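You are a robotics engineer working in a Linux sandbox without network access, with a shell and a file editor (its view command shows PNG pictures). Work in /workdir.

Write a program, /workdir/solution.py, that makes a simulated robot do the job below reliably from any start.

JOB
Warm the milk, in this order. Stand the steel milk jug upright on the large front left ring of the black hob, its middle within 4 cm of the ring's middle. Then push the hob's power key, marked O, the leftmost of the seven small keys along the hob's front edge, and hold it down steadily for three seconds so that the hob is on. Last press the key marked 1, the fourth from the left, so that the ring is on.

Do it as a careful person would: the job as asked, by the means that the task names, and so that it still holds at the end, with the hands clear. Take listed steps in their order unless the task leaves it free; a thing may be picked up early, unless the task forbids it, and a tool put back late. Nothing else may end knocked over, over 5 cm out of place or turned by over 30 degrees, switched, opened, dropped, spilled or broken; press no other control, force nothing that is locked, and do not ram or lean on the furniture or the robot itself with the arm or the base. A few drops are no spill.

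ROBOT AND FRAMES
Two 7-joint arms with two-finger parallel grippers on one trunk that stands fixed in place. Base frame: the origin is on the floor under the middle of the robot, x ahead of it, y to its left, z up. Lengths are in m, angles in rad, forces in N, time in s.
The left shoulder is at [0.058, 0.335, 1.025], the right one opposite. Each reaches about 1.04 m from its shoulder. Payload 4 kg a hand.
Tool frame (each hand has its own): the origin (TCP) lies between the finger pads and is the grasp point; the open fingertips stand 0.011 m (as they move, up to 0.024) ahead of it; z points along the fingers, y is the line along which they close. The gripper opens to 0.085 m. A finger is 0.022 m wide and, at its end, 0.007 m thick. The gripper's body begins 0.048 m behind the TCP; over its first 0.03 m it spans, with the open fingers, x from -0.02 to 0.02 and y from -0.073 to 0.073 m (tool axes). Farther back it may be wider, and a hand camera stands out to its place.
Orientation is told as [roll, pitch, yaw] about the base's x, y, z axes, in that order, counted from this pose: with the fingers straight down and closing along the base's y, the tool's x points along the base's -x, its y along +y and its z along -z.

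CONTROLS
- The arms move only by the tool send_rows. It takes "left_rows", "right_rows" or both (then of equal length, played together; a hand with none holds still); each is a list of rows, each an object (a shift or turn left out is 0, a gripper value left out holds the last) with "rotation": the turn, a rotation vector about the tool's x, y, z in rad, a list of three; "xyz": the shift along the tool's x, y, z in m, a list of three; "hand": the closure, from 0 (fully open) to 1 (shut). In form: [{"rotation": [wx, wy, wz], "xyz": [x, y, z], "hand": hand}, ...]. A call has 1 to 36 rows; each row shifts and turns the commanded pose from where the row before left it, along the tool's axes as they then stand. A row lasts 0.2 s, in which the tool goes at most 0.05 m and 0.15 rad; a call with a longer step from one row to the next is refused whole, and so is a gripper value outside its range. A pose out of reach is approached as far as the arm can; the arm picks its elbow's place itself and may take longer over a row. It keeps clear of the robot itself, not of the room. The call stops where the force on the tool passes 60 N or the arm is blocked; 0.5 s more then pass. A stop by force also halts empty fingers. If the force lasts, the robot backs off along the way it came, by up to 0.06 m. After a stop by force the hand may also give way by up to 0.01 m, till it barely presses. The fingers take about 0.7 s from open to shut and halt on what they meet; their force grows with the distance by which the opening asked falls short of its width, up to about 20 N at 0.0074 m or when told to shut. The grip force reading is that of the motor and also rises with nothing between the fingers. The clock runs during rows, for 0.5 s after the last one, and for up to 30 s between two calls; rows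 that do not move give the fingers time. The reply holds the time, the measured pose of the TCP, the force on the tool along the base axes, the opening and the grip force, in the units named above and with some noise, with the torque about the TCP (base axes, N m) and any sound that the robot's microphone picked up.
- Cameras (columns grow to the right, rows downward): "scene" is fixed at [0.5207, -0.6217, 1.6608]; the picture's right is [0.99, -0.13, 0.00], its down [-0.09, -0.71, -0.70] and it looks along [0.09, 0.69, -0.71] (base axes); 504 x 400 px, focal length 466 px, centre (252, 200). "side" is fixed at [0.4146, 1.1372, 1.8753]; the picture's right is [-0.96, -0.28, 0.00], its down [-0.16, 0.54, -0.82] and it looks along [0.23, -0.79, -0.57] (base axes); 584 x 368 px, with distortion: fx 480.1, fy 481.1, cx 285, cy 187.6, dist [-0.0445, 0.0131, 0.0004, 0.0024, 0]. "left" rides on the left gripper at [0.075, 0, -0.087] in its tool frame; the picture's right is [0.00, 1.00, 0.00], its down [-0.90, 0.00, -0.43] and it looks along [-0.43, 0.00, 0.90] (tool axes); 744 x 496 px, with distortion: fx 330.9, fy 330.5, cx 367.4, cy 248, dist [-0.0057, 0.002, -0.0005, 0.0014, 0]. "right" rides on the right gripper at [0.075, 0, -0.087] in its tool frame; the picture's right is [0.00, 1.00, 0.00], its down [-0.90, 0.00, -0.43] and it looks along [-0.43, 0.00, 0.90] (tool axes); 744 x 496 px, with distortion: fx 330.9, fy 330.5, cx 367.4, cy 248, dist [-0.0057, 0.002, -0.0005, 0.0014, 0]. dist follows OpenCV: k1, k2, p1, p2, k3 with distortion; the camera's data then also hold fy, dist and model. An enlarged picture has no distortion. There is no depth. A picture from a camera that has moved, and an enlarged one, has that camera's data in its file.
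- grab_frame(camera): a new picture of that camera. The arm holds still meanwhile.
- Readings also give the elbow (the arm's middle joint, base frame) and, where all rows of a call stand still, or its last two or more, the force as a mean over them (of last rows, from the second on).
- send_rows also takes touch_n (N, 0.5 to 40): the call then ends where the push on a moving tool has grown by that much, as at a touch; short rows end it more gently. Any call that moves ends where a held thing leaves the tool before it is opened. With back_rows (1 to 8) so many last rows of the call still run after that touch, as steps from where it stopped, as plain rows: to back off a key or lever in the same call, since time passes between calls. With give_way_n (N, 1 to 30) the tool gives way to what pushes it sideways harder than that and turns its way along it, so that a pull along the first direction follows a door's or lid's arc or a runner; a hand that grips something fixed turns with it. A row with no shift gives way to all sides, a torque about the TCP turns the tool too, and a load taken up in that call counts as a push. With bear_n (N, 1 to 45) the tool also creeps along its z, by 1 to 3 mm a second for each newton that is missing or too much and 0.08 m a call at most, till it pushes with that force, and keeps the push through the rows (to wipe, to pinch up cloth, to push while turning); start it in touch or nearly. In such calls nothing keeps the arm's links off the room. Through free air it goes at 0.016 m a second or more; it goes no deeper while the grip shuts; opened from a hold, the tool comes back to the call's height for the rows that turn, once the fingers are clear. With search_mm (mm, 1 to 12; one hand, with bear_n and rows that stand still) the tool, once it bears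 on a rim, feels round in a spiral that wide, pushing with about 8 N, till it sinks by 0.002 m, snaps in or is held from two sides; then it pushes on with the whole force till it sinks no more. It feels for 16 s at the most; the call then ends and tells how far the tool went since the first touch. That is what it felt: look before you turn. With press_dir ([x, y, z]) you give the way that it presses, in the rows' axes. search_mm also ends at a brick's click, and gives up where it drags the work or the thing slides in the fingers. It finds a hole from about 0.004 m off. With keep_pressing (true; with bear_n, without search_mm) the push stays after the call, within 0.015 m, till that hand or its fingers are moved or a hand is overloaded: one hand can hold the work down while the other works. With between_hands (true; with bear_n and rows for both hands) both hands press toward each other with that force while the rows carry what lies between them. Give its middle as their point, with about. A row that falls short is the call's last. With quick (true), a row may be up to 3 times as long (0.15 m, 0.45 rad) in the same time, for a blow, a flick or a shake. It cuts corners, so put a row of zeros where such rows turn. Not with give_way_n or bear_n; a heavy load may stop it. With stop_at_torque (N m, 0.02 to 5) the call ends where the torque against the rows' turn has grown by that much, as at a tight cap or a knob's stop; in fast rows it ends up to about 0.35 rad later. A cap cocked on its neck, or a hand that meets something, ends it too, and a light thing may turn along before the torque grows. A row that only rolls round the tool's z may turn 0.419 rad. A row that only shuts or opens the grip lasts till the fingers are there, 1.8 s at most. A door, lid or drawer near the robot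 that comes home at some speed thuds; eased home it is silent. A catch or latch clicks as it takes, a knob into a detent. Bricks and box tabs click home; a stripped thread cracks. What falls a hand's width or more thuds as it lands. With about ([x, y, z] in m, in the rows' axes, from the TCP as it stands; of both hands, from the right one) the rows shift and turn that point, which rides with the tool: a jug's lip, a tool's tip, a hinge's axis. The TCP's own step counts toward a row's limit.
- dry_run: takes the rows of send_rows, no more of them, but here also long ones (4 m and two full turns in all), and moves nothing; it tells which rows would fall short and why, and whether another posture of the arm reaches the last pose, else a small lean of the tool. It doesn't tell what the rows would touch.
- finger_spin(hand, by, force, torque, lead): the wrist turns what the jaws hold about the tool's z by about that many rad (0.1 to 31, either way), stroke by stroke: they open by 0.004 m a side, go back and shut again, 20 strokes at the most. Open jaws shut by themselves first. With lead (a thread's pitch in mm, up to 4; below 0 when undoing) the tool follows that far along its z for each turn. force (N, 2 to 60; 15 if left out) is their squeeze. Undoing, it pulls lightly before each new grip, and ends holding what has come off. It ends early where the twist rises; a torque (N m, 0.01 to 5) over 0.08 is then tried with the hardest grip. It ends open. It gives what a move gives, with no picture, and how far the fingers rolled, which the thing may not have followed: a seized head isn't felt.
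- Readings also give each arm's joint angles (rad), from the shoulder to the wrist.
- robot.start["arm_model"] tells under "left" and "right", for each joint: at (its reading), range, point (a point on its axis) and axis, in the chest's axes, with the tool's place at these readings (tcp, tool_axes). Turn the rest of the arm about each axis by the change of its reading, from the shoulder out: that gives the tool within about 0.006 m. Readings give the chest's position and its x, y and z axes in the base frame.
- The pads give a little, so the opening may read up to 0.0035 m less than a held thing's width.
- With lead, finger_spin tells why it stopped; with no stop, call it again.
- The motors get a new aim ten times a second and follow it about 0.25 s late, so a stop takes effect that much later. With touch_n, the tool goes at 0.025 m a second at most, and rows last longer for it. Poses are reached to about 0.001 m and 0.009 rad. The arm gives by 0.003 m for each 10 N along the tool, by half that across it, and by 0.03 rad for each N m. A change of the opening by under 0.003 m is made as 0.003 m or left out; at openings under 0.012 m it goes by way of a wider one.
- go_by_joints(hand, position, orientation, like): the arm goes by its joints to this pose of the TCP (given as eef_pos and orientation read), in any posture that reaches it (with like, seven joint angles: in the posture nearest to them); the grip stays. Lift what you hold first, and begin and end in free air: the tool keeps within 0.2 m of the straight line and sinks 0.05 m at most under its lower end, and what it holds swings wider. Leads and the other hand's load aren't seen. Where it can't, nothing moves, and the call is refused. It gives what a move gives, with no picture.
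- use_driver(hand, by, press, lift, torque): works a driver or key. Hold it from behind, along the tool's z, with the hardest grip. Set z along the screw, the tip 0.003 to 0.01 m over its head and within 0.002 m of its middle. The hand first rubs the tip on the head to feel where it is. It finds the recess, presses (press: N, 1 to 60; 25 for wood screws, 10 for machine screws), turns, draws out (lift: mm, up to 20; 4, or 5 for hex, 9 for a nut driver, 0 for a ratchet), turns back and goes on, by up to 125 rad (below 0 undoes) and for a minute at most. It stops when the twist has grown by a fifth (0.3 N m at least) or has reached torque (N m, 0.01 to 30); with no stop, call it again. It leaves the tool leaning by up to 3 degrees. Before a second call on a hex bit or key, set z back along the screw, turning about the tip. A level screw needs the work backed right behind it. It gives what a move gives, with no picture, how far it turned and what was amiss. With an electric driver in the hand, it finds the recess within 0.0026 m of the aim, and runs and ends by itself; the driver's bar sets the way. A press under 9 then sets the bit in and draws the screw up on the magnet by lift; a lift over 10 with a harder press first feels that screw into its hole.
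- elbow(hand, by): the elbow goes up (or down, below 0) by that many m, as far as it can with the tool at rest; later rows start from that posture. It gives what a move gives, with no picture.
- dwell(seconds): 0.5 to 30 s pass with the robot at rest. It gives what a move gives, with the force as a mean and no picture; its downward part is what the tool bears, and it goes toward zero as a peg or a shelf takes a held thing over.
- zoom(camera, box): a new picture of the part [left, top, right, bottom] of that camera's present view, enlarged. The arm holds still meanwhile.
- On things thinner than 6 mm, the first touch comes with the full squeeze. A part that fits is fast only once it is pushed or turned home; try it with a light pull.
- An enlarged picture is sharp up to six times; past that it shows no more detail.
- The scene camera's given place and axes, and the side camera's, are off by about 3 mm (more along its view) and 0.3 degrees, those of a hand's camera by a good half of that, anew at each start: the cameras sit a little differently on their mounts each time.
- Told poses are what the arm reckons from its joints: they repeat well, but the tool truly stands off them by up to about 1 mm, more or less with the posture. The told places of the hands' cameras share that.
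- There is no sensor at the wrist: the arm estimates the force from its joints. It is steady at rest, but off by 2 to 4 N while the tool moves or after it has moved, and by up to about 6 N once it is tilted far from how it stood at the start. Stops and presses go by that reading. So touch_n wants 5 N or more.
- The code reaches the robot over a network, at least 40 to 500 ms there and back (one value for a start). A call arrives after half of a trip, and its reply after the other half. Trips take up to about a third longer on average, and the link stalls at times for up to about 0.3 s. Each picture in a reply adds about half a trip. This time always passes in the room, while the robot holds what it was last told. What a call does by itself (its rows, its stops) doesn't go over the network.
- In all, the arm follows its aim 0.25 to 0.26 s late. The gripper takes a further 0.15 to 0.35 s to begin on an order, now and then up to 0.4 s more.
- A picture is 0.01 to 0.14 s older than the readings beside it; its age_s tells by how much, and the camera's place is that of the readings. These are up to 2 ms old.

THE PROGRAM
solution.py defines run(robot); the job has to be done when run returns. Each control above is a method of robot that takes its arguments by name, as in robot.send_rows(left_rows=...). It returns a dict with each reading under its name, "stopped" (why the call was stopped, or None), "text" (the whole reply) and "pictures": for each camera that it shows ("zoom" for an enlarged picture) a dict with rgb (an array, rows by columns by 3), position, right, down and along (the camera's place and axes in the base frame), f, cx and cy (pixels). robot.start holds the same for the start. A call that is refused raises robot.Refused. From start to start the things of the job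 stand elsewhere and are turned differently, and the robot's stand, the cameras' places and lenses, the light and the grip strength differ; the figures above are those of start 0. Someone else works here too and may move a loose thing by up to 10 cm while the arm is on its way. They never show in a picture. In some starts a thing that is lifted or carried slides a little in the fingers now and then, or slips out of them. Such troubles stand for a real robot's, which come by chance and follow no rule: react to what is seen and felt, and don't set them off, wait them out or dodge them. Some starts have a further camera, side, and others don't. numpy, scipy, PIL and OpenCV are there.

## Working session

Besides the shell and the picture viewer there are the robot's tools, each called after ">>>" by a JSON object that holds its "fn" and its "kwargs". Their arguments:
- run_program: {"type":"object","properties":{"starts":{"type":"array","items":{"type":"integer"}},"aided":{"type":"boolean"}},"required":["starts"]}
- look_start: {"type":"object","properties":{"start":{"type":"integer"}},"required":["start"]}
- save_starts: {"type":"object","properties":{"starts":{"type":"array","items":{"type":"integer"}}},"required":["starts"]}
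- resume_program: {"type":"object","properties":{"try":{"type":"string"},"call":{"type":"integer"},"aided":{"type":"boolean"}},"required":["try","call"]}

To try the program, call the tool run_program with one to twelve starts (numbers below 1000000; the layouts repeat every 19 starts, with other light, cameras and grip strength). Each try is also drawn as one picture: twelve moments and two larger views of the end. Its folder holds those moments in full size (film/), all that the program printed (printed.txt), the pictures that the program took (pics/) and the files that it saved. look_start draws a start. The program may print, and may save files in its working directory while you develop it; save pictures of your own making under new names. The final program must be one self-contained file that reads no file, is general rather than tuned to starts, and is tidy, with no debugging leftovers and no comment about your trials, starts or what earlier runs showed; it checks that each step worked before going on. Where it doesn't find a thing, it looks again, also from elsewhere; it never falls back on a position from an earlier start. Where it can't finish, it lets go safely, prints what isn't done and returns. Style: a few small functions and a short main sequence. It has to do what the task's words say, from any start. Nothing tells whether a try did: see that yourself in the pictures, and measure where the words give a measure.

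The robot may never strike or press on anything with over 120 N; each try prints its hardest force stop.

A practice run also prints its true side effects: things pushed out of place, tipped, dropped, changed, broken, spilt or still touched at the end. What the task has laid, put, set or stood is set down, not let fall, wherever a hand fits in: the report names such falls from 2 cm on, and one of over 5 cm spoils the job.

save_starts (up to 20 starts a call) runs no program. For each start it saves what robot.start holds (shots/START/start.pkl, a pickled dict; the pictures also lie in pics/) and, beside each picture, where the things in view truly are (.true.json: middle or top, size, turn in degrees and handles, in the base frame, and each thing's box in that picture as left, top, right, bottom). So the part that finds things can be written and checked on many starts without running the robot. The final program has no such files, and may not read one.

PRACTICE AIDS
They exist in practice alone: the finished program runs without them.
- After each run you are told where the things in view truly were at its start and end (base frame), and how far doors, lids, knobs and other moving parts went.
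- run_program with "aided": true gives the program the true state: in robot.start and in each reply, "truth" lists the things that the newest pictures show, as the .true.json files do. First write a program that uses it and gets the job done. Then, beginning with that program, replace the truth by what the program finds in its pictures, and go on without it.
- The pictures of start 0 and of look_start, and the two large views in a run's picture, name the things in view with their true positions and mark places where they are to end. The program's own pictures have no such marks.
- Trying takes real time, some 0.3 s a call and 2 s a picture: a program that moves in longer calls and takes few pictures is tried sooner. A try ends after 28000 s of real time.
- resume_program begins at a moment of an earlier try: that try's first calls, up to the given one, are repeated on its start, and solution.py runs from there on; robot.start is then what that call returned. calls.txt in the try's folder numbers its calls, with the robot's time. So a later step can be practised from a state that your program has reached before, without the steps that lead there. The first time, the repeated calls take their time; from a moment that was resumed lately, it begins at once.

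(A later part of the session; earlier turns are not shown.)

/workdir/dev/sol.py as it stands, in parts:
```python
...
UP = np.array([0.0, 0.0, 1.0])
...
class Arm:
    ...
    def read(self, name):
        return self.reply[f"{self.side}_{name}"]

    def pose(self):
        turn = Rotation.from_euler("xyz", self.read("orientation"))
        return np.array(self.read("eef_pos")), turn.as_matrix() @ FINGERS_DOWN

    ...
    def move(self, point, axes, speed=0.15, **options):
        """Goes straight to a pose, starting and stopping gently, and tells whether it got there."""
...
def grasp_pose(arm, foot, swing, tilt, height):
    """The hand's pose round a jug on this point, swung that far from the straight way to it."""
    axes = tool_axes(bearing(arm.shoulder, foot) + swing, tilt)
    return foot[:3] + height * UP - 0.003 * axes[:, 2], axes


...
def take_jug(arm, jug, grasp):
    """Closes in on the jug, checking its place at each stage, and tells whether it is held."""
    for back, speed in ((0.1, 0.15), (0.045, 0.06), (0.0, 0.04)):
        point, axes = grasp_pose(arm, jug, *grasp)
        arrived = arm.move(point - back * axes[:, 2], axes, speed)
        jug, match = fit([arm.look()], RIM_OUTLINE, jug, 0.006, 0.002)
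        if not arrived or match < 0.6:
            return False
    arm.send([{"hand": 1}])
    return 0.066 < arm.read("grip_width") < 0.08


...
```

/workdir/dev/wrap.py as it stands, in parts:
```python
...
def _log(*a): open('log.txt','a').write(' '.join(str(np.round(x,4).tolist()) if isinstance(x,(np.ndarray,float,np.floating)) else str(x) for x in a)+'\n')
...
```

View /workdir/runs/012_start68/film.png

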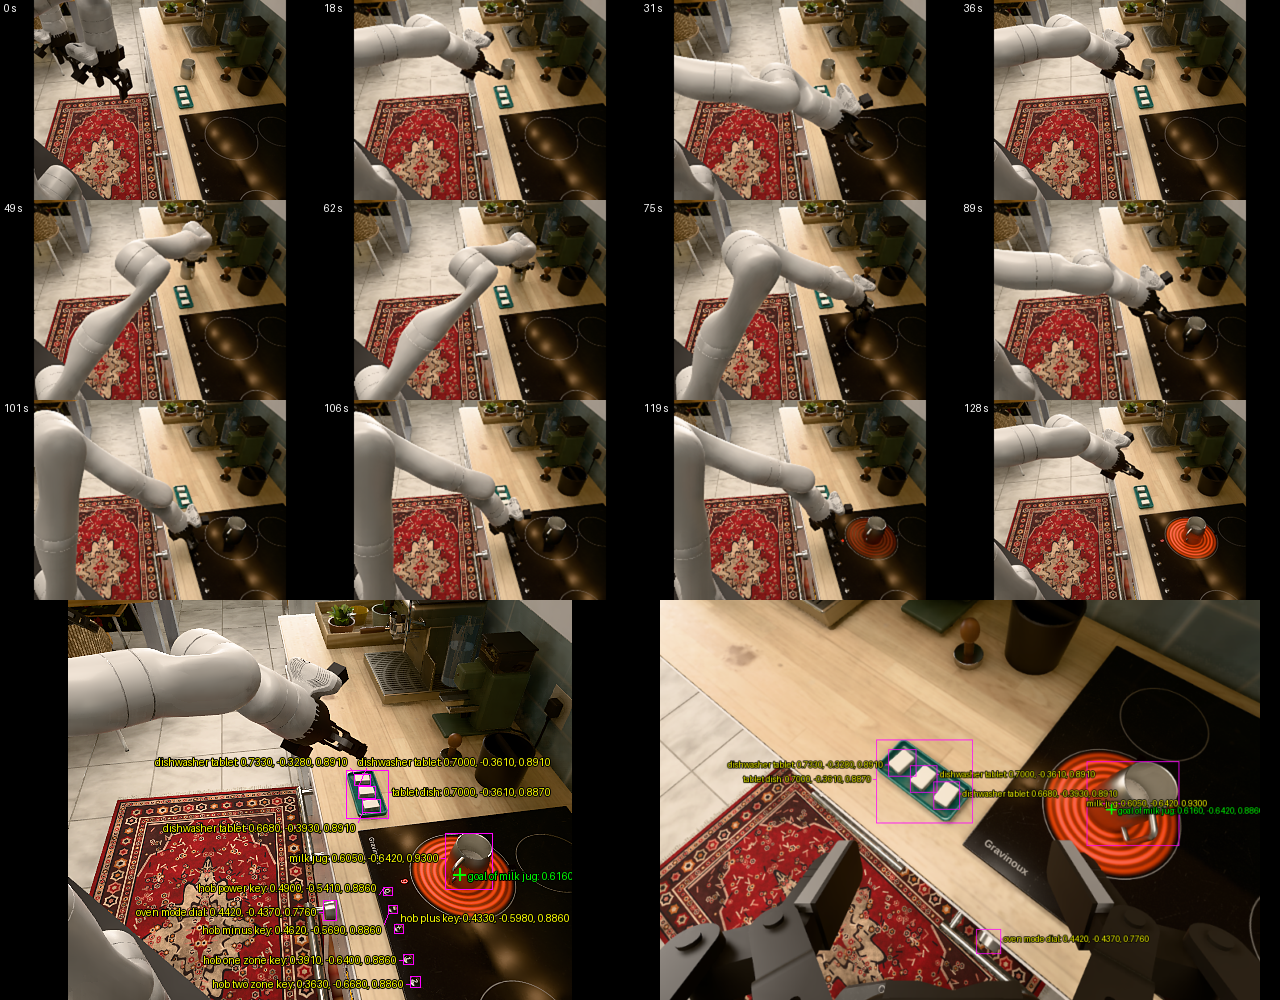

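>>> {"fn": "run_program", "kwargs": {"starts": [50,51,52,53,54,55,56,57]}}

```text
start 50: the program ran to its end; ended at 101 s after 56 calls; force stops 0; side effects: none; picture: runs/013_start50/film.png
truly, at the start (base frame, m): milk jug middle [0.842, 0.214, 0.924], turned 132.0 degrees; hob front left ring top [0.84, -0.069, 0.886], turned -90.0 degrees; hob power key middle [0.679, -0.086, 0.886], slid to -0.0 (shut 0.0, open 0.002); hob one zone key middle [0.679, -0.226, 0.886], slid to -0.0 (shut 0.0, open 0.002)
truly, at the end (base frame, m): milk jug middle [0.824, -0.064, 0.93], turned 81.0 degrees; hob front left ring top [0.84, -0.069, 0.886], turned -90.0 degrees; hob power key middle [0.679, -0.086, 0.886], slid to -0.0 (shut 0.0, open 0.002); hob one zone key middle [0.679, -0.226, 0.886], slid to -0.0 (shut 0.0, open 0.002); hob four zone key middle [0.679, -0.346, 0.886], slid to -0.0 (shut 0.0, open 0.002); hob three zone key middle [0.679, -0.306, 0.886], slid to -0.0 (shut 0.0, open 0.002); hob two zone key middle [0.679, -0.266, 0.886], slid to -0.0 (shut 0.0, open 0.002); dishwasher tablet middle [0.7, 0.236, 0.891], turned 175.0 degrees; dishwasher tablet middle [0.7, 0.19, 0.891], turned 179.0 degrees; tablet dish middle [0.7, 0.19, 0.887], turned 180.0 degrees; hob plus key middle [0.679, -0.166, 0.886], slid to -0.0 (shut 0.0, open 0.002); oven temperature dial middle [0.571, -0.386, 0.776], turned to -0.0 degrees (shut 0.0, open 260.0); dishwasher tablet middle [0.7, 0.144, 0.891], turned -177.0 degrees; hob minus key middle [0.679, -0.126, 0.886], slid to -0.0 (shut 0.0, open 0.002); espresso machine steam wand middle [0.895, 0.6, 1.186], slid to 0.075 (shut 0.0, open 0.075)
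truly, parts that move: hob power key slides from 0 (shut) to 2 (open) mm: -0 at the start, -0 to 1.4 on the way, -0 at the end; hob one zone key slides from 0 (shut) to 2 (open) mm: -0 at the start, -0 to 1.4 on the way, -0 at the end; dishwasher program dial turns from 0 (shut) to 240 (open) degrees: 0 at the start, 0 to 0 on the way, 0 at the end; espresso machine steam wand slides from 0 (shut) to 75 (open) mm: 75 at the start, 75 to 75 on the way, 75 at the end; dishwasher power button slides from 0 (shut) to 2 (open) mm: -0 at the start, -0 to -0 on the way, -0 at the end; hob four zone key slides from 0 (shut) to 2 (open) mm: -0 at the start, -0 to -0 on the way, -0 at the end; hob three zone key slides from 0 (shut) to 2 (open) mm: -0 at the start, -0 to -0 on the way, -0 at the end; hob two zone key slides from 0 (shut) to 2 (open) mm: -0 at the start, -0 to -0 on the way, -0 at the end

start 51: the program ran to its end; ended at 138 s after 76 calls; force stops 0; side effects: none; picture: runs/013_start51/film.png
truly, at the start (base frame, m): milk jug middle [0.742, 0.399, 0.924], turned 125.0 degrees; hob front left ring top [0.84, -0.068, 0.886], turned -90.0 degrees; hob power key middle [0.679, -0.086, 0.886], slid to -0.0 (shut 0.0, open 0.002); hob one zone key middle [0.679, -0.226, 0.886], slid to -0.0 (shut 0.0, open 0.002); hob plus key middle [0.679, -0.166, 0.886], slid to -0.0 (shut 0.0, open 0.002); hob two zone key middle [0.679, -0.266, 0.886], slid to -0.0 (shut 0.0, open 0.002); hob minus key middle [0.679, -0.126, 0.886], slid to -0.0 (shut 0.0, open 0.002); hob three zone key middle [0.679, -0.306, 0.886], slid to -0.0 (shut 0.0, open 0.002); hob four zone key middle [0.679, -0.346, 0.886], slid to -0.0 (shut 0.0, open 0.002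); oven mode dial middle [0.572, -0.046, 0.776], turned to -0.0 degrees (shut 0.0, open 270.0); oven temperature dial middle [0.572, -0.386, 0.776], turned to -0.0 degrees (shut 0.0, open 260.0)
truly, at the end (base frame, m): milk jug middle [0.822, -0.065, 0.93], turned 82.0 degrees; hob front left ring top [0.84, -0.068, 0.886], turned -90.0 degrees; hob power key middle [0.679, -0.086, 0.886], slid to -0.0 (shut 0.0, open 0.002); hob one zone key middle [0.679, -0.226, 0.886], slid to -0.0 (shut 0.0, open 0.002); hob four zone key middle [0.679, -0.346, 0.886], slid to -0.0 (shut 0.0, open 0.002); hob three zone key middle [0.679, -0.306, 0.886], slid to -0.0 (shut 0.0, open 0.002); hob two zone key middle [0.679, -0.266, 0.886], slid to -0.0 (shut 0.0, open 0.002); dishwasher tablet middle [0.7, 0.236, 0.891], turned 175.0 degrees; dishwasher tablet middle [0.7, 0.19, 0.891], turned 179.0 degrees; tablet dish middle [0.7, 0.19, 0.887], turned -180.0 degrees; hob plus key middle [0.679, -0.166, 0.886], slid to -0.0 (shut 0.0, open 0.002); oven temperature dial middle [0.572, -0.386, 0.776], turned to -0.0 degrees (shut 0.0, open 260.0); dishwasher tablet middle [0.7, 0.144, 0.891], turned -177.0 degrees; dishwasher program dial middle [0.598, 0.397, 0.761], turned to 0.0 degrees (shut 0.0, open 240.0); hob minus key middle [0.679, -0.126, 0.886], slid to -0.0 (shut 0.0, open 0.002); espresso machine steam wand middle [0.895, 0.6, 1.186], slid to 0.075 (shut 0.0, open 0.075)
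truly, parts that move: hob power key slides from 0 (shut) to 2 (open) mm: -0 at the start, -0 to 1.4 on the way, -0 at the end; hob one zone key slides from 0 (shut) to 2 (open) mm: -0 at the start, -0 to 1.4 on the way, -0 at the end; hob plus key slides from 0 (shut) to 2 (open) mm: -0 at the start, -0 to -0 on the way, -0 at the end; hob two zone key slides from 0 (shut) to 2 (open) mm: -0 at the start, -0 to -0 on the way, -0 at the end; hob minus key slides from 0 (shut) to 2 (open) mm: -0 at the start, -0 to -0 on the way, -0 at the end; hob three zone key slides from 0 (shut) to 2 (open) mm: -0 at the start, -0 to -0 on the way, -0 at the end; hob four zone key slides from 0 (shut) to 2 (open) mm: -0 at the start, -0 to -0 on the way, -0 at the end; oven mode dial turns from 0 (shut) to 270 (open) degrees: -0 at the start, -0 to -0 on the way, -0 at the end

start 52: the program ran to its end; ended at 111 s after 55 calls; force stops 0; side effects: none; picture: runs/013_start52/film.png
truly, at the start (base frame, m): milk jug middle [0.888, 0.186, 0.924], turned 93.0 degrees; hob front left ring top [0.84, -0.019, 0.886], turned -90.0 degrees; hob power key middle [0.679, -0.036, 0.886], slid to -0.0 (shut 0.0, open 0.002); hob one zone key middle [0.679, -0.176, 0.886], slid to -0.0 (shut 0.0, open 0.002); hob two zone key middle [0.679, -0.216, 0.886], slid to -0.0 (shut 0.0, open 0.002); hob three zone key middle [0.679, -0.256, 0.886], slid to -0.0 (shut 0.0, open 0.002); hob plus key middle [0.679, -0.116, 0.886], slid to -0.0 (shut 0.0, open 0.002); hob four zone key middle [0.679, -0.296, 0.886], slid to -0.0 (shut 0.0, open 0.002); hob minus key middle [0.679, -0.076, 0.886], slid to -0.0 (shut 0.0, open 0.002); oven temperature dial middle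 [0.572, -0.336, 0.776], turned to -0.0 degrees (shut 0.0, open 260.0)
truly, at the end (base frame, m): milk jug middle [0.824, -0.015, 0.93], turned 79.0 degrees; hob front left ring top [0.84, -0.019, 0.886], turned -90.0 degrees; hob power key middle [0.679, -0.036, 0.886], slid to -0.0 (shut 0.0, open 0.002); hob one zone key middle [0.679, -0.176, 0.886], slid to -0.0 (shut 0.0, open 0.002); hob four zone key middle [0.679, -0.296, 0.886], slid to -0.0 (shut 0.0, open 0.002); dishwasher tablet middle [0.7, 0.286, 0.891], turned 175.0 degrees; hob three zone key middle [0.679, -0.256, 0.886], slid to -0.0 (shut 0.0, open 0.002); dishwasher tablet middle [0.7, 0.24, 0.891], turned 179.0 degrees; tablet dish middle [0.7, 0.24, 0.887], turned 180.0 degrees; hob two zone key middle [0.679, -0.216, 0.886], slid to -0.0 (shut 0.0, open 0.002); dishwasher tablet middle [0.7, 0.194, 0.891], turned -177.0 degrees; oven temperature dial middle [0.572, -0.336, 0.776], turned to -0.0 degrees (shut 0.0, open 260.0); hob plus key middle [0.679, -0.116, 0.886], slid to -0.0 (shut 0.0, open 0.002); espresso machine steam wand middle [0.895, 0.65, 1.186], slid to 0.075 (shut 0.0, open 0.075); hob minus key middle [0.679, -0.076, 0.886], slid to -0.0 (shut 0.0, open 0.002); chopping board middle [0.775, -0.66, 0.897], turned 180.0 degrees
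truly, parts that move: hob power key slides from 0 (shut) to 2 (open) mm: -0 at the start, -0 to 1.3 on the way, -0 at the end; hob one zone key slides from 0 (shut) to 2 (open) mm: -0 at the start, -0 to 1.4 on the way, -0 at the end; hob two zone key slides from 0 (shut) to 2 (open) mm: -0 at the start, -0 to -0 on the way, -0 at the end; hob three zone key slides from 0 (shut) to 2 (open) mm: -0 at the start, -0 to -0 on the way, -0 at the end; hob plus key slides from 0 (shut) to 2 (open) mm: -0 at the start, -0 to -0 on the way, -0 at the end; hob four zone key slides from 0 (shut) to 2 (open) mm: -0 at the start, -0 to -0 on the way, -0 at the end; hob minus key slides from 0 (shut) to 2 (open) mm: -0 at the start, -0 to -0 on the way, -0 at the end; oven temperature dial turns from 0 (shut) to 260 (open) degrees: -0 at the start, -0 to -0 on the way, -0 at the end

start 53: the program ran to its end; ended at 110 s after 57 calls; force stops 0; side effects: none; picture: runs/013_start53/film.png
truly, at the start (base frame, m): milk jug middle [0.847, 0.23, 0.924], turned -157.0 degrees; hob front left ring top [0.84, -0.069, 0.886], turned -90.0 degrees; hob power key middle [0.679, -0.086, 0.886], slid to -0.0 (shut 0.0, open 0.002); hob one zone key middle [0.679, -0.226, 0.886], slid to -0.0 (shut 0.0, open 0.002)
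truly, at the end (base frame, m): milk jug middle [0.84, -0.084, 0.93], turned -173.0 degrees; hob front left ring top [0.84, -0.069, 0.886], turned -90.0 degrees; hob power key middle [0.679, -0.086, 0.886], slid to -0.0 (shut 0.0, open 0.002); hob one zone key middle [0.679, -0.226, 0.886], slid to -0.0 (shut 0.0, open 0.002); hob four zone key middle [0.679, -0.346, 0.886], slid to -0.0 (shut 0.0, open 0.002); hob three zone key middle [0.679, -0.306, 0.886], slid to -0.0 (shut 0.0, open 0.002); hob two zone key middle [0.679, -0.266, 0.886], slid to -0.0 (shut 0.0, open 0.002); dishwasher tablet middle [0.7, 0.236, 0.891], turned 175.0 degrees; dishwasher tablet middle [0.7, 0.19, 0.891], turned 179.0 degrees; tablet dish middle [0.7, 0.19, 0.887], turned 180.0 degrees; hob plus key middle [0.679, -0.166, 0.886], slid to -0.0 (shut 0.0, open 0.002); oven temperature dial middle [0.571, -0.386, 0.776], turned to -0.0 degrees (shut 0.0, open 260.0); dishwasher tablet middle [0.7, 0.144, 0.891], turned -177.0 degrees; hob minus key middle [0.679, -0.126, 0.886], slid to -0.0 (shut 0.0, open 0.002); espresso machine steam wand middle [0.895, 0.6, 1.186], slid to 0.075 (shut 0.0, open 0.075)
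truly, parts that move: hob power key slides from 0 (shut) to 2 (open) mm: -0 at the start, -0 to 1.3 on the way, -0 at the end; hob one zone key slides from 0 (shut) to 2 (open) mm: -0 at the start, -0 to 1.4 on the way, -0 at the end; dishwasher program dial turns from 0 (shut) to 240 (open) degrees: 0 at the start, 0 to 0 on the way, 0 at the end; espresso machine steam wand slides from 0 (shut) to 75 (open) mm: 75 at the start, 75 to 75 on the way, 75 at the end; dishwasher power button slides from 0 (shut) to 2 (open) mm: -0 at the start, -0 to -0 on the way, -0 at the end; hob four zone key slides from 0 (shut) to 2 (open) mm: -0 at the start, -0 to -0 on the way, -0 at the end; hob three zone key slides from 0 (shut) to 2 (open) mm: -0 at the start, -0 to -0 on the way, -0 at the end; hob two zone key slides from 0 (shut) to 2 (open) mm: -0 at the start, -0 to -0 on the way, -0 at the end

start 54: the program ran to its end; ended at 127 s after 60 calls; force stops 0; side effects: none; picture: runs/013_start54/film.png
truly, at the start (base frame, m): milk jug middle [0.8, 0.413, 0.924], turned 111.0 degrees; hob front left ring top [0.84, -0.069, 0.886], turned -90.0 degrees; hob power key middle [0.679, -0.086, 0.886], slid to -0.0 (shut 0.0, open 0.002); hob one zone key middle [0.679, -0.226, 0.886], slid to -0.0 (shut 0.0, open 0.002); dishwasher tablet middle [0.7, 0.144, 0.891], turned -177.0 degrees; dishwasher tablet middle [0.7, 0.19, 0.891], turned 179.0 degrees; tablet dish middle [0.7, 0.19, 0.887], turned 180.0 degrees; dishwasher tablet middle [0.7, 0.236, 0.891], turned 175.0 degrees; dishwasher start button middle [0.607, 0.147, 0.755], slid to -0.0 (shut 0.0, open 0.002); oven mode dial middle [0.572, -0.046, 0.776], turned to -0.0 degrees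 (shut 0.0, open 270.0); hob minus key middle [0.679, -0.126, 0.886], slid to -0.0 (shut 0.0, open 0.002); hob plus key middle [0.679, -0.166, 0.886], slid to -0.0 (shut 0.0, open 0.002)
truly, at the end (base frame, m): milk jug middle [0.824, -0.067, 0.93], turned 79.0 degrees; hob front left ring top [0.84, -0.069, 0.886], turned -90.0 degrees; hob power key middle [0.679, -0.086, 0.886], slid to -0.0 (shut 0.0, open 0.002); hob one zone key middle [0.679, -0.226, 0.886], slid to -0.0 (shut 0.0, open 0.002); hob four zone key middle [0.679, -0.346, 0.886], slid to -0.0 (shut 0.0, open 0.002); hob three zone key middle [0.679, -0.306, 0.886], slid to -0.0 (shut 0.0, open 0.002); hob two zone key middle [0.679, -0.266, 0.886], slid to -0.0 (shut 0.0, open 0.002); dishwasher tablet middle [0.7, 0.236, 0.891], turned 175.0 degrees; dishwasher tablet middle [0.7, 0.19, 0.891], turned 179.0 degrees; tablet dish middle [0.7, 0.19, 0.887], turned 180.0 degrees; hob plus key middle [0.679, -0.166, 0.886], slid to -0.0 (shut 0.0, open 0.002); oven temperature dial middle [0.571, -0.386, 0.776], turned to -0.0 degrees (shut 0.0, open 260.0); dishwasher tablet middle [0.7, 0.144, 0.891], turned -177.0 degrees; hob minus key middle [0.679, -0.126, 0.886], slid to -0.0 (shut 0.0, open 0.002); espresso machine steam wand middle [0.895, 0.6, 1.186], slid to 0.075 (shut 0.0, open 0.075)
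truly, parts that move: hob power key slides from 0 (shut) to 2 (open) mm: -0 at the start, -0 to 1.4 on the way, -0 at the end; hob one zone key slides from 0 (shut) to 2 (open) mm: -0 at the start, -0 to 1.5 on the way, -0 at the end; dishwasher start button slides from 0 (shut) to 2 (open) mm: -0 at the start, -0 to -0 on the way, -0 at the end; oven mode dial turns from 0 (shut) to 270 (open) degrees: -0 at the start, -0 to -0 on the way, -0 at the end; hob minus key slides from 0 (shut) to 2 (open) mm: -0 at the start, -0 to -0 on the way, -0 at the end; hob plus key slides from 0 (shut) to 2 (open) mm: -0 at the start, -0 to -0 on the way, -0 at the end; dishwasher program dial turns from 0 (shut) to 240 (open) degrees: 0 at the start, 0 to 0 on the way, 0 at the end; espresso machine steam wand slides from 0 (shut) to 75 (open) mm: 75 at the start, 75 to 75 on the way, 75 at the end

start 55: the program ran to its end; ended at 122 s after 59 calls; force stops 0; side effects: none; picture: runs/013_start55/film.png
truly, at the start (base frame, m): milk jug middle [0.874, 0.358, 0.924], turned -81.0 degrees; hob front left ring top [0.89, -0.068, 0.886], turned -90.0 degrees; hob power key middle [0.729, -0.086, 0.886], slid to -0.0 (shut 0.0, open 0.002); hob one zone key middle [0.729, -0.226, 0.886], slid to -0.0 (shut 0.0, open 0.002)
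truly, at the end (base frame, m): milk jug middle [0.903, -0.075, 0.93], turned -107.0 degrees; hob front left ring top [0.89, -0.068, 0.886], turned -90.0 degrees; hob power key middle [0.729, -0.086, 0.886], slid to -0.0 (shut 0.0, open 0.002); hob one zone key middle [0.729, -0.226, 0.886], slid to -0.0 (shut 0.0, open 0.002); hob four zone key middle [0.729, -0.346, 0.886], slid to -0.0 (shut 0.0, open 0.002); hob three zone key middle [0.729, -0.306, 0.886], slid to -0.0 (shut 0.0, open 0.002); hob two zone key middle [0.729, -0.266, 0.886], slid to -0.0 (shut 0.0, open 0.002); dishwasher tablet middle [0.75, 0.236, 0.891], turned 175.0 degrees; oven temperature dial middle [0.622, -0.386, 0.776], turned to -0.0 degrees (shut 0.0, open 260.0); dishwasher tablet middle [0.75, 0.19, 0.891], turned 179.0 degrees; hob plus key middle [0.729, -0.166, 0.886], slid to -0.0 (shut 0.0, open 0.002); tablet dish middle [0.75, 0.19, 0.887], turned -180.0 degrees; hob minus key middle [0.729, -0.126, 0.886], slid to -0.0 (shut 0.0, open 0.002); dishwasher tablet middle [0.75, 0.144, 0.891], turned -177.0 degrees
truly, parts that move: hob power key slides from 0 (shut) to 2 (open) mm: -0 at the start, -0 to 1.4 on the way, -0 at the end; hob one zone key slides from 0 (shut) to 2 (open) mm: -0 at the start, -0 to 1.3 on the way, -0 at the end; dishwasher program dial turns from 0 (shut) to 240 (open) degrees: 0 at the start, 0 to 0 on the way, 0 at the end; dishwasher power button slides from 0 (shut) to 2 (open) mm: -0 at the start, -0 to -0 on the way, -0 at the end; hob four zone key slides from 0 (shut) to 2 (open) mm: -0 at the start, -0 to -0 on the way, -0 at the end; hob three zone key slides from 0 (shut) to 2 (open) mm: -0 at the start, -0 to -0 on the way, -0 at the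 end; hob two zone key slides from 0 (shut) to 2 (open) mm: -0 at the start, -0 to -0 on the way, -0 at the end; oven temperature dial turns from 0 (shut) to 260 (open) degrees: -0 at the start, -0 to -0 on the way, -0 at the end

start 56: the program ran to its end; ended at 113 s after 59 calls; force stops 0; side effects: none; picture: runs/013_start56/film.png
truly, at the start (base frame, m): milk jug middle [0.85, 0.362, 0.924], turned -22.0 degrees; hob front left ring top [0.84, -0.069, 0.886], turned -90.0 degrees; hob power key middle [0.679, -0.086, 0.886], slid to -0.0 (shut 0.0, open 0.002); hob one zone key middle [0.679, -0.226, 0.886], slid to -0.0 (shut 0.0, open 0.002)
truly, at the end (base frame, m): milk jug middle [0.849, -0.06, 0.93], turned -55.0 degrees; hob front left ring top [0.84, -0.069, 0.886], turned -90.0 degrees; hob power key middle [0.679, -0.086, 0.886], slid to -0.0 (shut 0.0, open 0.002); hob one zone key middle [0.679, -0.226, 0.886], slid to -0.0 (shut 0.0, open 0.002); hob four zone key middle [0.679, -0.346, 0.886], slid to -0.0 (shut 0.0, open 0.002); hob three zone key middle [0.679, -0.306, 0.886], slid to -0.0 (shut 0.0, open 0.002); hob two zone key middle [0.679, -0.266, 0.886], slid to -0.0 (shut 0.0, open 0.002); dishwasher tablet middle [0.7, 0.236, 0.891], turned 175.0 degrees; dishwasher tablet middle [0.7, 0.19, 0.891], turned 179.0 degrees; tablet dish middle [0.7, 0.19, 0.887], turned 180.0 degrees; hob plus key middle [0.679, -0.166, 0.886], slid to -0.0 (shut 0.0, open 0.002); oven temperature dial middle [0.571, -0.386, 0.776], turned to -0.0 degrees (shut 0.0, open 260.0); dishwasher tablet middle [0.7, 0.144, 0.891], turned -177.0 degrees; hob minus key middle [0.679, -0.126, 0.886], slid to -0.0 (shut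 0.0, open 0.002); espresso machine steam wand middle [0.895, 0.6, 1.186], slid to 0.075 (shut 0.0, open 0.075)
truly, parts that move: hob power key slides from 0 (shut) to 2 (open) mm: -0 at the start, -0 to 1.4 on the way, -0 at the end; hob one zone key slides from 0 (shut) to 2 (open) mm: -0 at the start, -0 to 1.4 on the way, -0 at the end; dishwasher program dial turns from 0 (shut) to 240 (open) degrees: 0 at the start, 0 to 0 on the way, 0 at the end; espresso machine steam wand slides from 0 (shut) to 75 (open) mm: 75 at the start, 75 to 75 on the way, 75 at the end; dishwasher power button slides from 0 (shut) to 2 (open) mm: -0 at the start, -0 to -0 on the way, -0 at the end; hob four zone key slides from 0 (shut) to 2 (open) mm: -0 at the start, -0 to -0 on the way, -0 at the end; hob three zone key slides from 0 (shut) to 2 (open) mm: -0 at the start, -0 to -0 on the way, -0 at the end; hob two zone key slides from 0 (shut) to 2 (open) mm: -0 at the start, -0 to -0 on the way, -0 at the end

start 57: the program ran to its end; ended at 118 s after 58 calls; force stops 0; side effects: none; picture: runs/013_start57/film.png
truly, at the start (base frame, m): milk jug middle [0.865, 0.277, 0.924], turned -55.0 degrees; hob front left ring top [0.89, -0.119, 0.886], turned -90.0 degrees; hob power key middle [0.729, -0.136, 0.886], slid to -0.0 (shut 0.0, open 0.002); hob one zone key middle [0.729, -0.276, 0.886], slid to -0.0 (shut 0.0, open 0.002)
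truly, at the end (base frame, m): milk jug middle [0.906, -0.118, 0.93], turned -79.0 degrees; hob front left ring top [0.89, -0.119, 0.886], turned -90.0 degrees; hob power key middle [0.729, -0.136, 0.886], slid to -0.0 (shut 0.0, open 0.002); hob one zone key middle [0.729, -0.276, 0.886], slid to -0.0 (shut 0.0, open 0.002); hob four zone key middle [0.729, -0.396, 0.886], slid to -0.0 (shut 0.0, open 0.002); hob three zone key middle [0.729, -0.356, 0.886], slid to -0.0 (shut 0.0, open 0.002); hob two zone key middle [0.729, -0.316, 0.886], slid to -0.0 (shut 0.0, open 0.002); hob plus key middle [0.729, -0.216, 0.886], slid to -0.0 (shut 0.0, open 0.002); oven temperature dial middle [0.621, -0.436, 0.776], turned to -0.0 degrees (shut 0.0, open 260.0); hob minus key middle [0.729, -0.176, 0.886], slid to -0.0 (shut 0.0, open 0.002); dishwasher tablet middle [0.75, 0.186, 0.891], turned 175.0 degrees; dishwasher program dial middle [0.648, 0.347, 0.761], turned to 0.0 degrees (shut 0.0, open 240.0); dishwasher tablet middle [0.75, 0.14, 0.891], turned 179.0 degrees; tablet dish middle [0.75, 0.14, 0.887], turned 180.0 degrees; espresso machine steam wand middle [0.945, 0.55, 1.186], slid to 0.075 (shut 0.0, open 0.075)
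truly, parts that move: hob power key slides from 0 (shut) to 2 (open) mm: -0 at the start, -0 to 1.3 on the way, -0 at the end; hob one zone key slides from 0 (shut) to 2 (open) mm: -0 at the start, -0 to 1.4 on the way, -0 at the end; dishwasher program dial turns from 0 (shut) to 240 (open) degrees: 0 at the start, 0 to 0 on the way, 0 at the end; dishwasher power button slides from 0 (shut) to 2 (open) mm: -0 at the start, -0 to -0 on the way, -0 at the end; espresso machine steam wand slides from 0 (shut) to 75 (open) mm: 75 at the start, 75 to 75 on the way, 75 at the end; hob four zone key slides from 0 (shut) to 2 (open) mm: -0 at the start, -0 to -0 on the way, -0 at the end; hob three zone key slides from 0 (shut) to 2 (open) mm: -0 at the start, -0 to -0 on the way, -0 at the end; hob two zone key slides from 0 (shut) to 2 (open) mm: -0 at the start, -0 to -0 on the way, -0 at the end
```

```bash
cd /workdir; python dev/brief.py '013_*' | sed 's/press None; press None; //'; grep -v "^fit" runs/013_start51/log.txt | sed -n 10,36p | cut -c1-95
```

```text
== 013_start50 
  fing 0.91; fing 0.92; hob 2.53; hob 0.89; 
  jug 4 [0.8535, 0.2214, 0.879] 2.17; 
  jug 2 [0.8535, 0.2214, 0.879] 1.32; rim 1.67(-2,1,0); handle 222 1.13; grasp left [32.0, 40.0] 0.064 room 0.0102; corner [0.0138, 0.289] [0.0, 0.0]; rim 0.93(2,1,-2); rim 0.89(-0,0,6); rim 0.95(-0,1,-0); take_jug True 0.0718; carry [0.0, 0.0] 0.0707 touch; 
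  jug 2 [0.838, -0.0666, 0.885] 1.63; rim 1.76(0,-1,0); handle 172 1.22; redness 101.5159; ring_is_on True; 
  jug 2 [0.834, -0.0666, 0.885] 1.33; rim 1.68(4,2,0); handle 170 1.21;
  max|j| [0.5, 1.0, 0.5, 1.9, 0.6, 0.8, 1.0]
== 013_start51 
  fing 0.88; fing 0.91; hob 2.46; hob 0.9; 
  jug 4 [0.7526, 0.4057, 0.8786] 1.84; 
  jug 2 [0.7566, 0.4097, 0.8786] 1.56; rim 1.73(-1,-1,0); handle 216 1.0; grasp left [12.0, 40.0] 0.064 room 0.0102; corner [-0.0812, 0.4747] [-0.02, 0.3391]; rim 0.9(-2,-0,4); rim 0.85(0,-0,-0); rim 0.95(-0,1,-0); take_jug True 0.0716; carry [-0.0565, 0.42] 0.0689 touch; 
  jug 2 [0.7767, 0.3538, 0.8786] 1.47; rim 1.71(-2,-2,0); handle 216 0.95; grasp left [16.0, 40.0] 0.064 room 0.0102; corner [-0.062, 0.4185] [-0.02, 0.3587]; rim 0.9(-1,0,5); rim 0.84(-0,1,0); rim 0.96(0,-0,-1); take_jug True 0.0716; carry [0.0, 0.0] 0.0716 touch; 
  jug 2 [0.837, -0.0662, 0.8846] 1.5; rim 1.69(2,-0,0); handle 172 1.1; redness 100.9577; ring_is_on True; 
  jug 2 [0.833, -0.0662, 0.8846] 1.42; rim 1.74(2,2,0); handle 172 1.1;
  max|j| [0.5, 1.1, 0.5, 2.0, 0.6, 0.8, 0.9]
== 013_start52 
  fing 0.91; fing 0.9; hob 2.48; hob 0.88; 
  jug 4 [0.902, 0.1823, 0.878] 2.13; 
  jug 2 [0.9021, 0.1863, 0.878] 1.64; rim 1.76(-0,1,0); handle 182 0.98; grasp left [0.0, 40.0] 0.064 room 0.0102; corner [0.0637, 0.2047] [0.0, 0.0]; rim 0.96(1,0,-0); rim 0.93(0,-0,4); rim 0.96(-0,0,1); take_jug True 0.0724; carry [-0.0, 0.0] 0.0724 touch; 
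  jug 2 [0.8376, -0.0176, 0.884] 1.48; rim 1.76(1,-0,0); handle 166 1.18; redness 113.4434; ring_is_on True; 
  jug 2 [0.8376, -0.0176, 0.884] 1.42; rim 1.77(-2,-1,0); handle 168 1.29;
  max|j| [0.6, 1.0, 0.6, 1.9, 0.7, 0.9, 1.0]
== 013_start53 
  fing 0.84; fing 0.9; hob 2.42; hob 0.91; 
  jug 4 [0.8428, 0.2434, 0.878] 2.08; 
  jug 2 [0.8388, 0.2434, 0.878] 1.46; rim 1.55(2,2,0); handle 296 1.32; grasp left [-4.0, 55.0] 0.064 room 0.0106; corner [0.0015, 0.3135] [0.0, 0.0]; rim 0.89(3,-1,-2); rim 0.95(-2,-0,2); rim 0.93(-2,0,4); take_jug True 0.0725; carry [0.0, 0.0] 0.0725 touch; 
  jug 2 [0.8376, -0.0686, 0.884] 1.56; rim 1.64(1,-1,0); handle 280 0.82; redness 110.8131; ring_is_on True; 
  jug 2 [0.8376, -0.0686, 0.884] 1.42; rim 1.62(0,-1,0); handle 280 1.27;
  max|j| [0.5, 0.9, 0.5, 1.9, 0.6, 0.8, 0.9]
== 013_start54 
  fing 0.9; fing 0.93; hob 2.71; hob 0.9; 
  jug 4 [0.8115, 0.4191, 0.878] 1.91; 
  jug 2 [0.8115, 0.4191, 0.878] 1.55; rim 1.72(2,2,0); handle 200 0.9; grasp left [0.0, 40.0] 0.064 room 0.0102; corner [-0.0265, 0.4897] [0.0, 0.0]; rim 0.92(-0,-1,6); rim 0.89(0,1,-1); rim 0.94(-0,0,0); take_jug True 0.0721; carry [0.0, 0.0] 0.0708 touch; 
  jug 2 [0.838, -0.069, 0.884] 1.45; rim 1.73(1,0,0); handle 168 1.07; redness 110.4605; ring_is_on True; 
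  jug 2 [0.834, -0.069, 0.884] 1.4; rim 1.77(3,-2,0); handle 168 1.19;
  max|j| [0.4, 1.0, 0.5, 1.9, 0.6, 0.8, 0.9]
== 013_start55 
  fing 0.9; fing 0.91; hob 2.05; hob 0.88; 
  jug 4 [0.8588, 0.3582, 0.8804] 2.2; 
  jug 2 [0.8548, 0.3582, 0.8804] 1.58; rim 1.7(1,-2,0); handle 1 0.12; grasp left [0.0, 55.0] 0.064 room 0.011; corner [-0.0313, 0.4257] [0.0, 0.0]; rim 0.91(4,1,-5); rim 0.93(-1,0,1); rim 0.94(-2,-0,5); take_jug True 0.0744; carry [0.0, 0.0] 0.0744 touch; 
  jug 2 [0.889, -0.0696, 0.8864] 1.49; rim 1.76(-2,0,0); handle -26 0.15; redness 106.9506; ring_is_on True; 
  jug 2 [0.889, -0.0736, 0.8864] 1.59; rim 1.65(2,1,0); handle 134 0.51;
  max|j| [0.4, 1.1, 0.4, 1.9, 0.5, 0.9, 0.8]
== 013_start56 
  fing 0.84; fing 0.92; hob 2.61; hob 0.91; 
  jug 4 [0.8444, 0.348, 0.8774] 1.79; 
  jug 2 [0.8444, 0.348, 0.8774] 1.38; rim 1.57(-1,2,0); handle 66 1.1; grasp left [4.0, 55.0] 0.06 room 0.0087; corner [0.0067, 0.4175] [0.0, 0.0]; rim 0.87(0,0,1); rim 0.93(-0,-0,0); rim 0.94(-2,0,2); take_jug True 0.0749; carry [0.0, 0.0] 0.0749 touch; 
  jug 2 [0.837, -0.068, 0.8834] 1.41; rim 1.51(1,-0,0); handle 34 0.93; redness 105.428; ring_is_on True; 
  jug 2 [0.833, -0.068, 0.8834] 1.59; rim 1.65(4,-0,0); handle 256 0.55;
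  max|j| [0.4, 0.9, 0.5, 1.9, 0.6, 0.8, 0.9]
== 013_start57 
  fing 0.92; fing 0.92; hob 2.55; hob 0.9; 
  jug 4 [0.85, 0.2663, 0.8818] 2.07; 
  jug 2 [0.85, 0.2663, 0.8818] 1.62; rim 1.7(0,0,0); handle 38 0.5; grasp left [0.0, 60.0] 0.06 room 0.0093; corner [-0.04, 0.3885] [-0.02, 0.333]; rim 0.9(5,0,-7); rim 0.95(-2,-0,2); rim 0.94(-1,-0,1); take_jug True 0.0756; carry [0.0, 0.0] 0.0756 touch; 
  jug 2 [0.8906, -0.1216, 0.8878] 1.45; rim 1.71(-2,1,0); handle 12 0.64; redness 100.8261; ring_is_on True; 
  jug 2 [0.8906, -0.1216, 0.8878] 1.55; rim 1.76(3,-1,0); handle 138 0.61;
  max|j| [0.5, 1.1, 0.4, 1.9, 0.4, 0.8, 0.6]
plan_grasp left [12.0, 40.0] 0.064 room 0.0102 [0.2s]
plan_corner [-0.0812, 0.4747] [-0.02, 0.3391] [0.0s]
      left t 40.3 8 [0.6926, 0.3872, 1.0211] F [0.4, 0.4, 0.1] w 0.0852 [0.075, 0.41, 0.089, 1.
      left t 42.7 7 [0.7239, 0.3995, 0.9841] F [1.3, 0.6, -0.1] w 0.0852 [0.038, 0.52, 0.089, 1
      left t 45.4 8 [0.7522, 0.4063, 0.9482] F [1.5, 1.0, 0.8] w 0.0852 [0.031, 0.623, 0.101, 1
      left t 47.5 1 [0.7518, 0.4068, 0.9494] F [0.3, 0.5, 3.4] w 0.0716 [0.026, 0.621, 0.096, 1
take_jug True 0.0716 [0.3s]
      left t 48.8 3 [0.753, 0.4073, 0.9623] F [2.3, -0.1, -1.5] w 0.0716 [0.01, 0.607, 0.073, 1
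      left t 51.4 7 [0.7788, 0.3532, 0.9628] F [1.7, -0.7, 0.9] w 0.0689 [0.042, 0.648, 0.016, 
      left t 53.0 11 [0.7789, 0.3535, 0.9628] F [0.9, -0.2, 1.4] w 0.0689 [0.042, 0.648, 0.016,
carry_jug [-0.0565, 0.42] 0.0689 stopped in row 5 (left hand): the force on the tool changed by
      left t 54.4 1 [0.7789, 0.3534, 0.9628] F [1.7, -0.4, 1.2] w 0.0852 [0.042, 0.648, 0.016, 
      left t 57.3 11 [0.7092, 0.3386, 1.0473] F [0.5, 0.3, 0.2] w 0.0852 [0.065, 0.41, -0.005, 
      left t 59.7 8 [0.5989, 0.2557, 1.1191] F [1.9, 2.3, 0.2] w 0.0852 [-0.143, 0.08, -0.297, 
      left t 61.7 5 [0.5908, 0.3492, 1.1317] F [0.9, -0.2, 0.7] w 0.0852 [-0.257, 0.038, -0.213
spot_jug 2 [0.7767, 0.3538, 0.8786] 1.47 [0.2s]
spot_handle 216 0.95 [0.0s]
plan_grasp left [16.0, 40.0] 0.064 room 0.0102 [0.2s]
plan_corner [-0.062, 0.4185] [-0.02, 0.3587] [0.0s]
      left t 64.8 8 [0.7118, 0.3319, 1.0211] F [2.5, 1.1, 2.7] w 0.0852 [0.164, 0.456, 0.065, 1
      left t 67.3 7 [0.7441, 0.3431, 0.9836] F [1.2, 1.0, 1.5] w 0.0852 [0.141, 0.567, 0.075, 1
      left t 69.9 8 [0.7707, 0.3533, 0.9498] F [0.9, -0.5, 0.8] w 0.0852 [0.117, 0.658, 0.084, 
      left t 72.0 1 [0.7706, 0.3529, 0.9506] F [1.5, -3.0, 2.8] w 0.0716 [0.117, 0.654, 0.086, 
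take_jug True 0.0716 [0.3s]
      left t 73.3 3 [0.773, 0.3521, 0.9621] F [1.5, 0.1, -0.8] w 0.0716 [0.103, 0.649, 0.058, 1
      left t 75.4 7 [0.8071, 0.3028, 0.9629] F [-0.4, -0.7, 0.0] w 0.0716 [0.119, 0.716, -0.005
      left t 76.7 3 [0.815, 0.2923, 0.9626] F [1.0, 1.1, -0.7] w 0.0716 [0.112, 0.735, -0.031, 
```

```bash
cd /workdir; python - <<'EOF'
s=open('dev/sol.py').read()
def rep(a,b):
    global s
    assert s.count(a)==1,(a,s.count(a)); s=s.replace(a,b)
rep('''    for back, speed in ((0.1, 0.15), (0.045, 0.06), (0.0, 0.04)):
        point, axes = grasp_pose(arm, jug, *grasp)
        arrived = arm.move(point - back * axes[:, 2], axes, speed)
''','''    for back, higher, speed in ((0.09, 0.02, 0.15), (0.045, 0.0, 0.06), (0.0, 0.0, 0.04)):
        point, axes = grasp_pose(arm, jug, *grasp)
        arrived = arm.move(point - back * axes[:, 2] + higher * UP, axes, speed)
''')
open('dev/sol.py','w').write(s)
EOF
cat > dev/inject.py <<'EOF'
_offs=[(0,0.04),(0.09,0),(-0.011,0.011),(0.016,0),(0,-0.016),(-0.018,0)]
_tj=take_jug
def take_jug(arm,jug,grasp):
    if _offs:
        o=_offs.pop(0); _log('INJECT',o); jug=jug+np.array([*o,0,0])
        class Stop(Exception): pass
        s=arm.send
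        def guard(rows,**k):
            if rows==[{"hand":1}]: raise Stop
            s(rows,**k)
        arm.send=guard
        try: return _tj(arm,jug,grasp)
        except Stop: _log('WOULD GRASP',arm.pose()[0]-grasp_pose(arm,jug-np.array([*o,0,0]),*grasp)[0]); return False
        finally: del arm.send
    return _tj(arm,jug,grasp)
EOF
cat dev/sol.py dev/wrap.py dev/inject.py > solution.py; python -c "import solution"
```

```text
(no output)
```

>>> {"fn": "run_program", "kwargs": {"starts": [57,54]}}

```text
start 57: the program ran to its end; ended at 209 s after 119 calls; force stops 0; side effects: none; picture: runs/014_start57/film.png
truly, at the start (base frame, m): milk jug middle [0.865, 0.277, 0.924], turned -55.0 degrees; hob front left ring top [0.89, -0.119, 0.886], turned -90.0 degrees; hob power key middle [0.729, -0.136, 0.886], slid to -0.0 (shut 0.0, open 0.002); hob one zone key middle [0.729, -0.276, 0.886], slid to -0.0 (shut 0.0, open 0.002)
truly, at the end (base frame, m): milk jug middle [0.907, -0.119, 0.93], turned -79.0 degrees; hob front left ring top [0.89, -0.119, 0.886], turned -90.0 degrees; hob power key middle [0.729, -0.136, 0.886], slid to -0.0 (shut 0.0, open 0.002); hob one zone key middle [0.729, -0.276, 0.886], slid to -0.0 (shut 0.0, open 0.002); hob four zone key middle [0.729, -0.396, 0.886], slid to -0.0 (shut 0.0, open 0.002); hob three zone key middle [0.729, -0.356, 0.886], slid to -0.0 (shut 0.0, open 0.002); hob two zone key middle [0.729, -0.316, 0.886], slid to -0.0 (shut 0.0, open 0.002); hob plus key middle [0.729, -0.216, 0.886], slid to -0.0 (shut 0.0, open 0.002); oven temperature dial middle [0.621, -0.436, 0.776], turned to -0.0 degrees (shut 0.0, open 260.0); hob minus key middle [0.729, -0.176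, 0.886], slid to -0.0 (shut 0.0, open 0.002); dishwasher tablet middle [0.75, 0.186, 0.891], turned 175.0 degrees; dishwasher program dial middle [0.648, 0.347, 0.761], turned to 0.0 degrees (shut 0.0, open 240.0); dishwasher tablet middle [0.75, 0.14, 0.891], turned 179.0 degrees; tablet dish middle [0.75, 0.14, 0.887], turned 180.0 degrees; espresso machine steam wand middle [0.945, 0.55, 1.186], slid to 0.075 (shut 0.0, open 0.075)
truly, parts that move: hob power key slides from 0 (shut) to 2 (open) mm: -0 at the start, -0 to 1.3 on the way, -0 at the end; hob one zone key slides from 0 (shut) to 2 (open) mm: -0 at the start, -0 to 1.4 on the way, -0 at the end; dishwasher program dial turns from 0 (shut) to 240 (open) degrees: 0 at the start, 0 to 0 on the way, 0 at the end; dishwasher power button slides from 0 (shut) to 2 (open) mm: -0 at the start, -0 to -0 on the way, -0 at the end; espresso machine steam wand slides from 0 (shut) to 75 (open) mm: 75 at the start, 75 to 75 on the way, 75 at the end; hob four zone key slides from 0 (shut) to 2 (open) mm: -0 at the start, -0 to -0 on the way, -0 at the end; hob three zone key slides from 0 (shut) to 2 (open) mm: -0 at the start, -0 to -0 on the way, -0 at the end; hob two zone key slides from 0 (shut) to 2 (open) mm: -0 at the start, -0 to -0 on the way, -0 at the end

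start 54: the program ran to its end; ended at 221 s after 116 calls; force stops 0; side effects: none; picture: runs/014_start54/film.png
truly, at the start (base frame, m): milk jug middle [0.8, 0.413, 0.924], turned 111.0 degrees; hob front left ring top [0.84, -0.069, 0.886], turned -90.0 degrees; hob power key middle [0.679, -0.086, 0.886], slid to -0.0 (shut 0.0, open 0.002); hob one zone key middle [0.679, -0.226, 0.886], slid to -0.0 (shut 0.0, open 0.002); dishwasher tablet middle [0.7, 0.144, 0.891], turned -177.0 degrees; dishwasher tablet middle [0.7, 0.19, 0.891], turned 179.0 degrees; tablet dish middle [0.7, 0.19, 0.887], turned 180.0 degrees; dishwasher tablet middle [0.7, 0.236, 0.891], turned 175.0 degrees; dishwasher start button middle [0.607, 0.147, 0.755], slid to -0.0 (shut 0.0, open 0.002); oven mode dial middle [0.572, -0.046, 0.776], turned to -0.0 degrees (shut 0.0, open 270.0); hob minus key middle [0.679, -0.126, 0.886], slid to -0.0 (shut 0.0, open 0.002); hob plus key middle [0.679, -0.166, 0.886], slid to -0.0 (shut 0.0, open 0.002)
truly, at the end (base frame, m): milk jug middle [0.825, -0.067, 0.93], turned 79.0 degrees; hob front left ring top [0.84, -0.069, 0.886], turned -90.0 degrees; hob power key middle [0.679, -0.086, 0.886], slid to -0.0 (shut 0.0, open 0.002); hob one zone key middle [0.679, -0.226, 0.886], slid to -0.0 (shut 0.0, open 0.002); hob four zone key middle [0.679, -0.346, 0.886], slid to -0.0 (shut 0.0, open 0.002); hob three zone key middle [0.679, -0.306, 0.886], slid to -0.0 (shut 0.0, open 0.002); hob two zone key middle [0.679, -0.266, 0.886], slid to -0.0 (shut 0.0, open 0.002); dishwasher tablet middle [0.7, 0.236, 0.891], turned 175.0 degrees; dishwasher tablet middle [0.7, 0.19, 0.891], turned 179.0 degrees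; tablet dish middle [0.7, 0.19, 0.887], turned 180.0 degrees; hob plus key middle [0.679, -0.166, 0.886], slid to -0.0 (shut 0.0, open 0.002); oven temperature dial middle [0.571, -0.386, 0.776], turned to -0.0 degrees (shut 0.0, open 260.0); dishwasher tablet middle [0.7, 0.144, 0.891], turned -177.0 degrees; hob minus key middle [0.679, -0.126, 0.886], slid to -0.0 (shut 0.0, open 0.002); espresso machine steam wand middle [0.895, 0.6, 1.186], slid to 0.075 (shut 0.0, open 0.075)
truly, parts that move: hob power key slides from 0 (shut) to 2 (open) mm: -0 at the start, -0 to 1.5 on the way, -0 at the end; hob one zone key slides from 0 (shut) to 2 (open) mm: -0 at the start, -0 to 1.5 on the way, -0 at the end; dishwasher start button slides from 0 (shut) to 2 (open) mm: -0 at the start, -0 to -0 on the way, -0 at the end; oven mode dial turns from 0 (shut) to 270 (open) degrees: -0 at the start, -0 to -0 on the way, -0 at the end; hob minus key slides from 0 (shut) to 2 (open) mm: -0 at the start, -0 to -0 on the way, -0 at the end; hob plus key slides from 0 (shut) to 2 (open) mm: -0 at the start, -0 to -0 on the way, -0 at the end; dishwasher program dial turns from 0 (shut) to 240 (open) degrees: 0 at the start, 0 to 0 on the way, 0 at the end; espresso machine steam wand slides from 0 (shut) to 75 (open) mm: 75 at the start, 75 to 75 on the way, 75 at the end
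```

```bash
cd /workdir; python dev/brief.py '014_*' | sed 's/press None; press None; //; s/jug 2.*INJECT/INJECT/'
```

```text
== 014_start54 
  fing 0.9; fing 0.93; hob 2.71; hob 0.9; 
  jug 4 [0.8151, 0.4187, 0.8774] 1.87; 
  INJECT (0, 0.04); rim 0.05(10,11,11); take_jug False 0.0853; 
  INJECT (0.09, 0); rim 0.16(-4,2,-4); take_jug False 0.0853; 
  INJECT (-0.011, 0.011); rim 0.91(10,-11,7); rim 0.89(2,-0,-2); rim 0.93(-1,0,-0); WOULD GRASP [0.0002, -0.0001, 0.0062]; 
  INJECT (0.016, 0); rim 0.68(-11,1,-9); rim 0.89(-5,-2,11); rim 0.93(-1,1,3); WOULD GRASP [-0.0005, -0.0006, 0.0022]; 
  INJECT (0, -0.016); rim 0.52(2,11,-7); take_jug False 0.0853; 
  INJECT (-0.018, 0); rim 0.51(0,-2,-6); take_jug False 0.0853; 
  jug 2 [0.8151, 0.4227, 0.8774] 1.47; rim 1.69(-2,-2,0); handle 200 0.89; grasp left [0.0, 40.0] 0.064 room 0.0102; corner [-0.0258, 0.4902] [0.0, 0.0]; rim 0.91(-0,-1,7); rim 0.88(0,-0,-2); rim 0.94(0,1,-0); take_jug True 0.0721; carry [0.0, 0.0] 0.0708 touch; 
  jug 2 [0.8416, -0.0694, 0.8834] 1.49; rim 1.68(-2,0,0); handle 170 1.08; redness 109.7875; ring_is_on True; 
  jug 2 [0.8376, -0.0694, 0.8834] 1.46; rim 1.79(0,-1,0); handle 168 1.15;
  max|j| [0.5, 1.0, 0.5, 1.9, 0.6, 0.8, 0.9]
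== 014_start57 
  fing 0.92; fing 0.92; hob 2.53; hob 0.91; 
  jug 4 [0.8494, 0.2699, 0.8818] 2.07; 
  INJECT (0, 0.04); rim 0.11(10,8,1); take_jug False 0.0851; 
  INJECT (0.09, 0); rim 0.26(-1,-3,8); take_jug False 0.0851; 
  INJECT (-0.011, 0.011); rim 0.86(11,-11,-1); rim 0.95(4,0,-4); rim 0.95(-3,-0,3); WOULD GRASP [0.003, -0.0001, -0.0052]; 
  INJECT (0.016, 0); rim 0.93(-11,-0,-7); rim 0.96(-1,-0,2); rim 0.95(-3,1,2); WOULD GRASP [0.0044, 0.0003, -0.0043]; 
  INJECT (0, -0.016); rim 0.48(-7,11,9); take_jug False 0.0851; 
  INJECT (-0.018, 0); rim 0.63(8,1,5); rim 0.93(11,-1,-8); rim 0.95(-1,0,-0); WOULD GRASP [0.0011, -0.0003, -0.0019]; 
  jug 2 [0.8493, 0.2659, 0.8818] 1.6; rim 1.69(0,1,0); handle 38 0.51; grasp left [0.0, 60.0] 0.06 room 0.0093; corner [-0.0435, 0.3888] [-0.02, 0.3055]; rim 0.92(5,0,-7); rim 0.95(-2,-0,3); rim 0.95(-3,0,2); take_jug True 0.0756; carry [0.0, 0.0] 0.0756 touch; 
  jug 2 [0.891, -0.1224, 0.8878] 1.48; rim 1.73(-2,1,0); handle 10 0.7; redness 107.3423; ring_is_on True; 
  jug 2 [0.891, -0.1224, 0.8878] 1.53; rim 1.74(3,-2,0); handle 138 0.58;
  max|j| [0.5, 1.1, 0.4, 2.0, 0.4, 0.8, 0.7]
```

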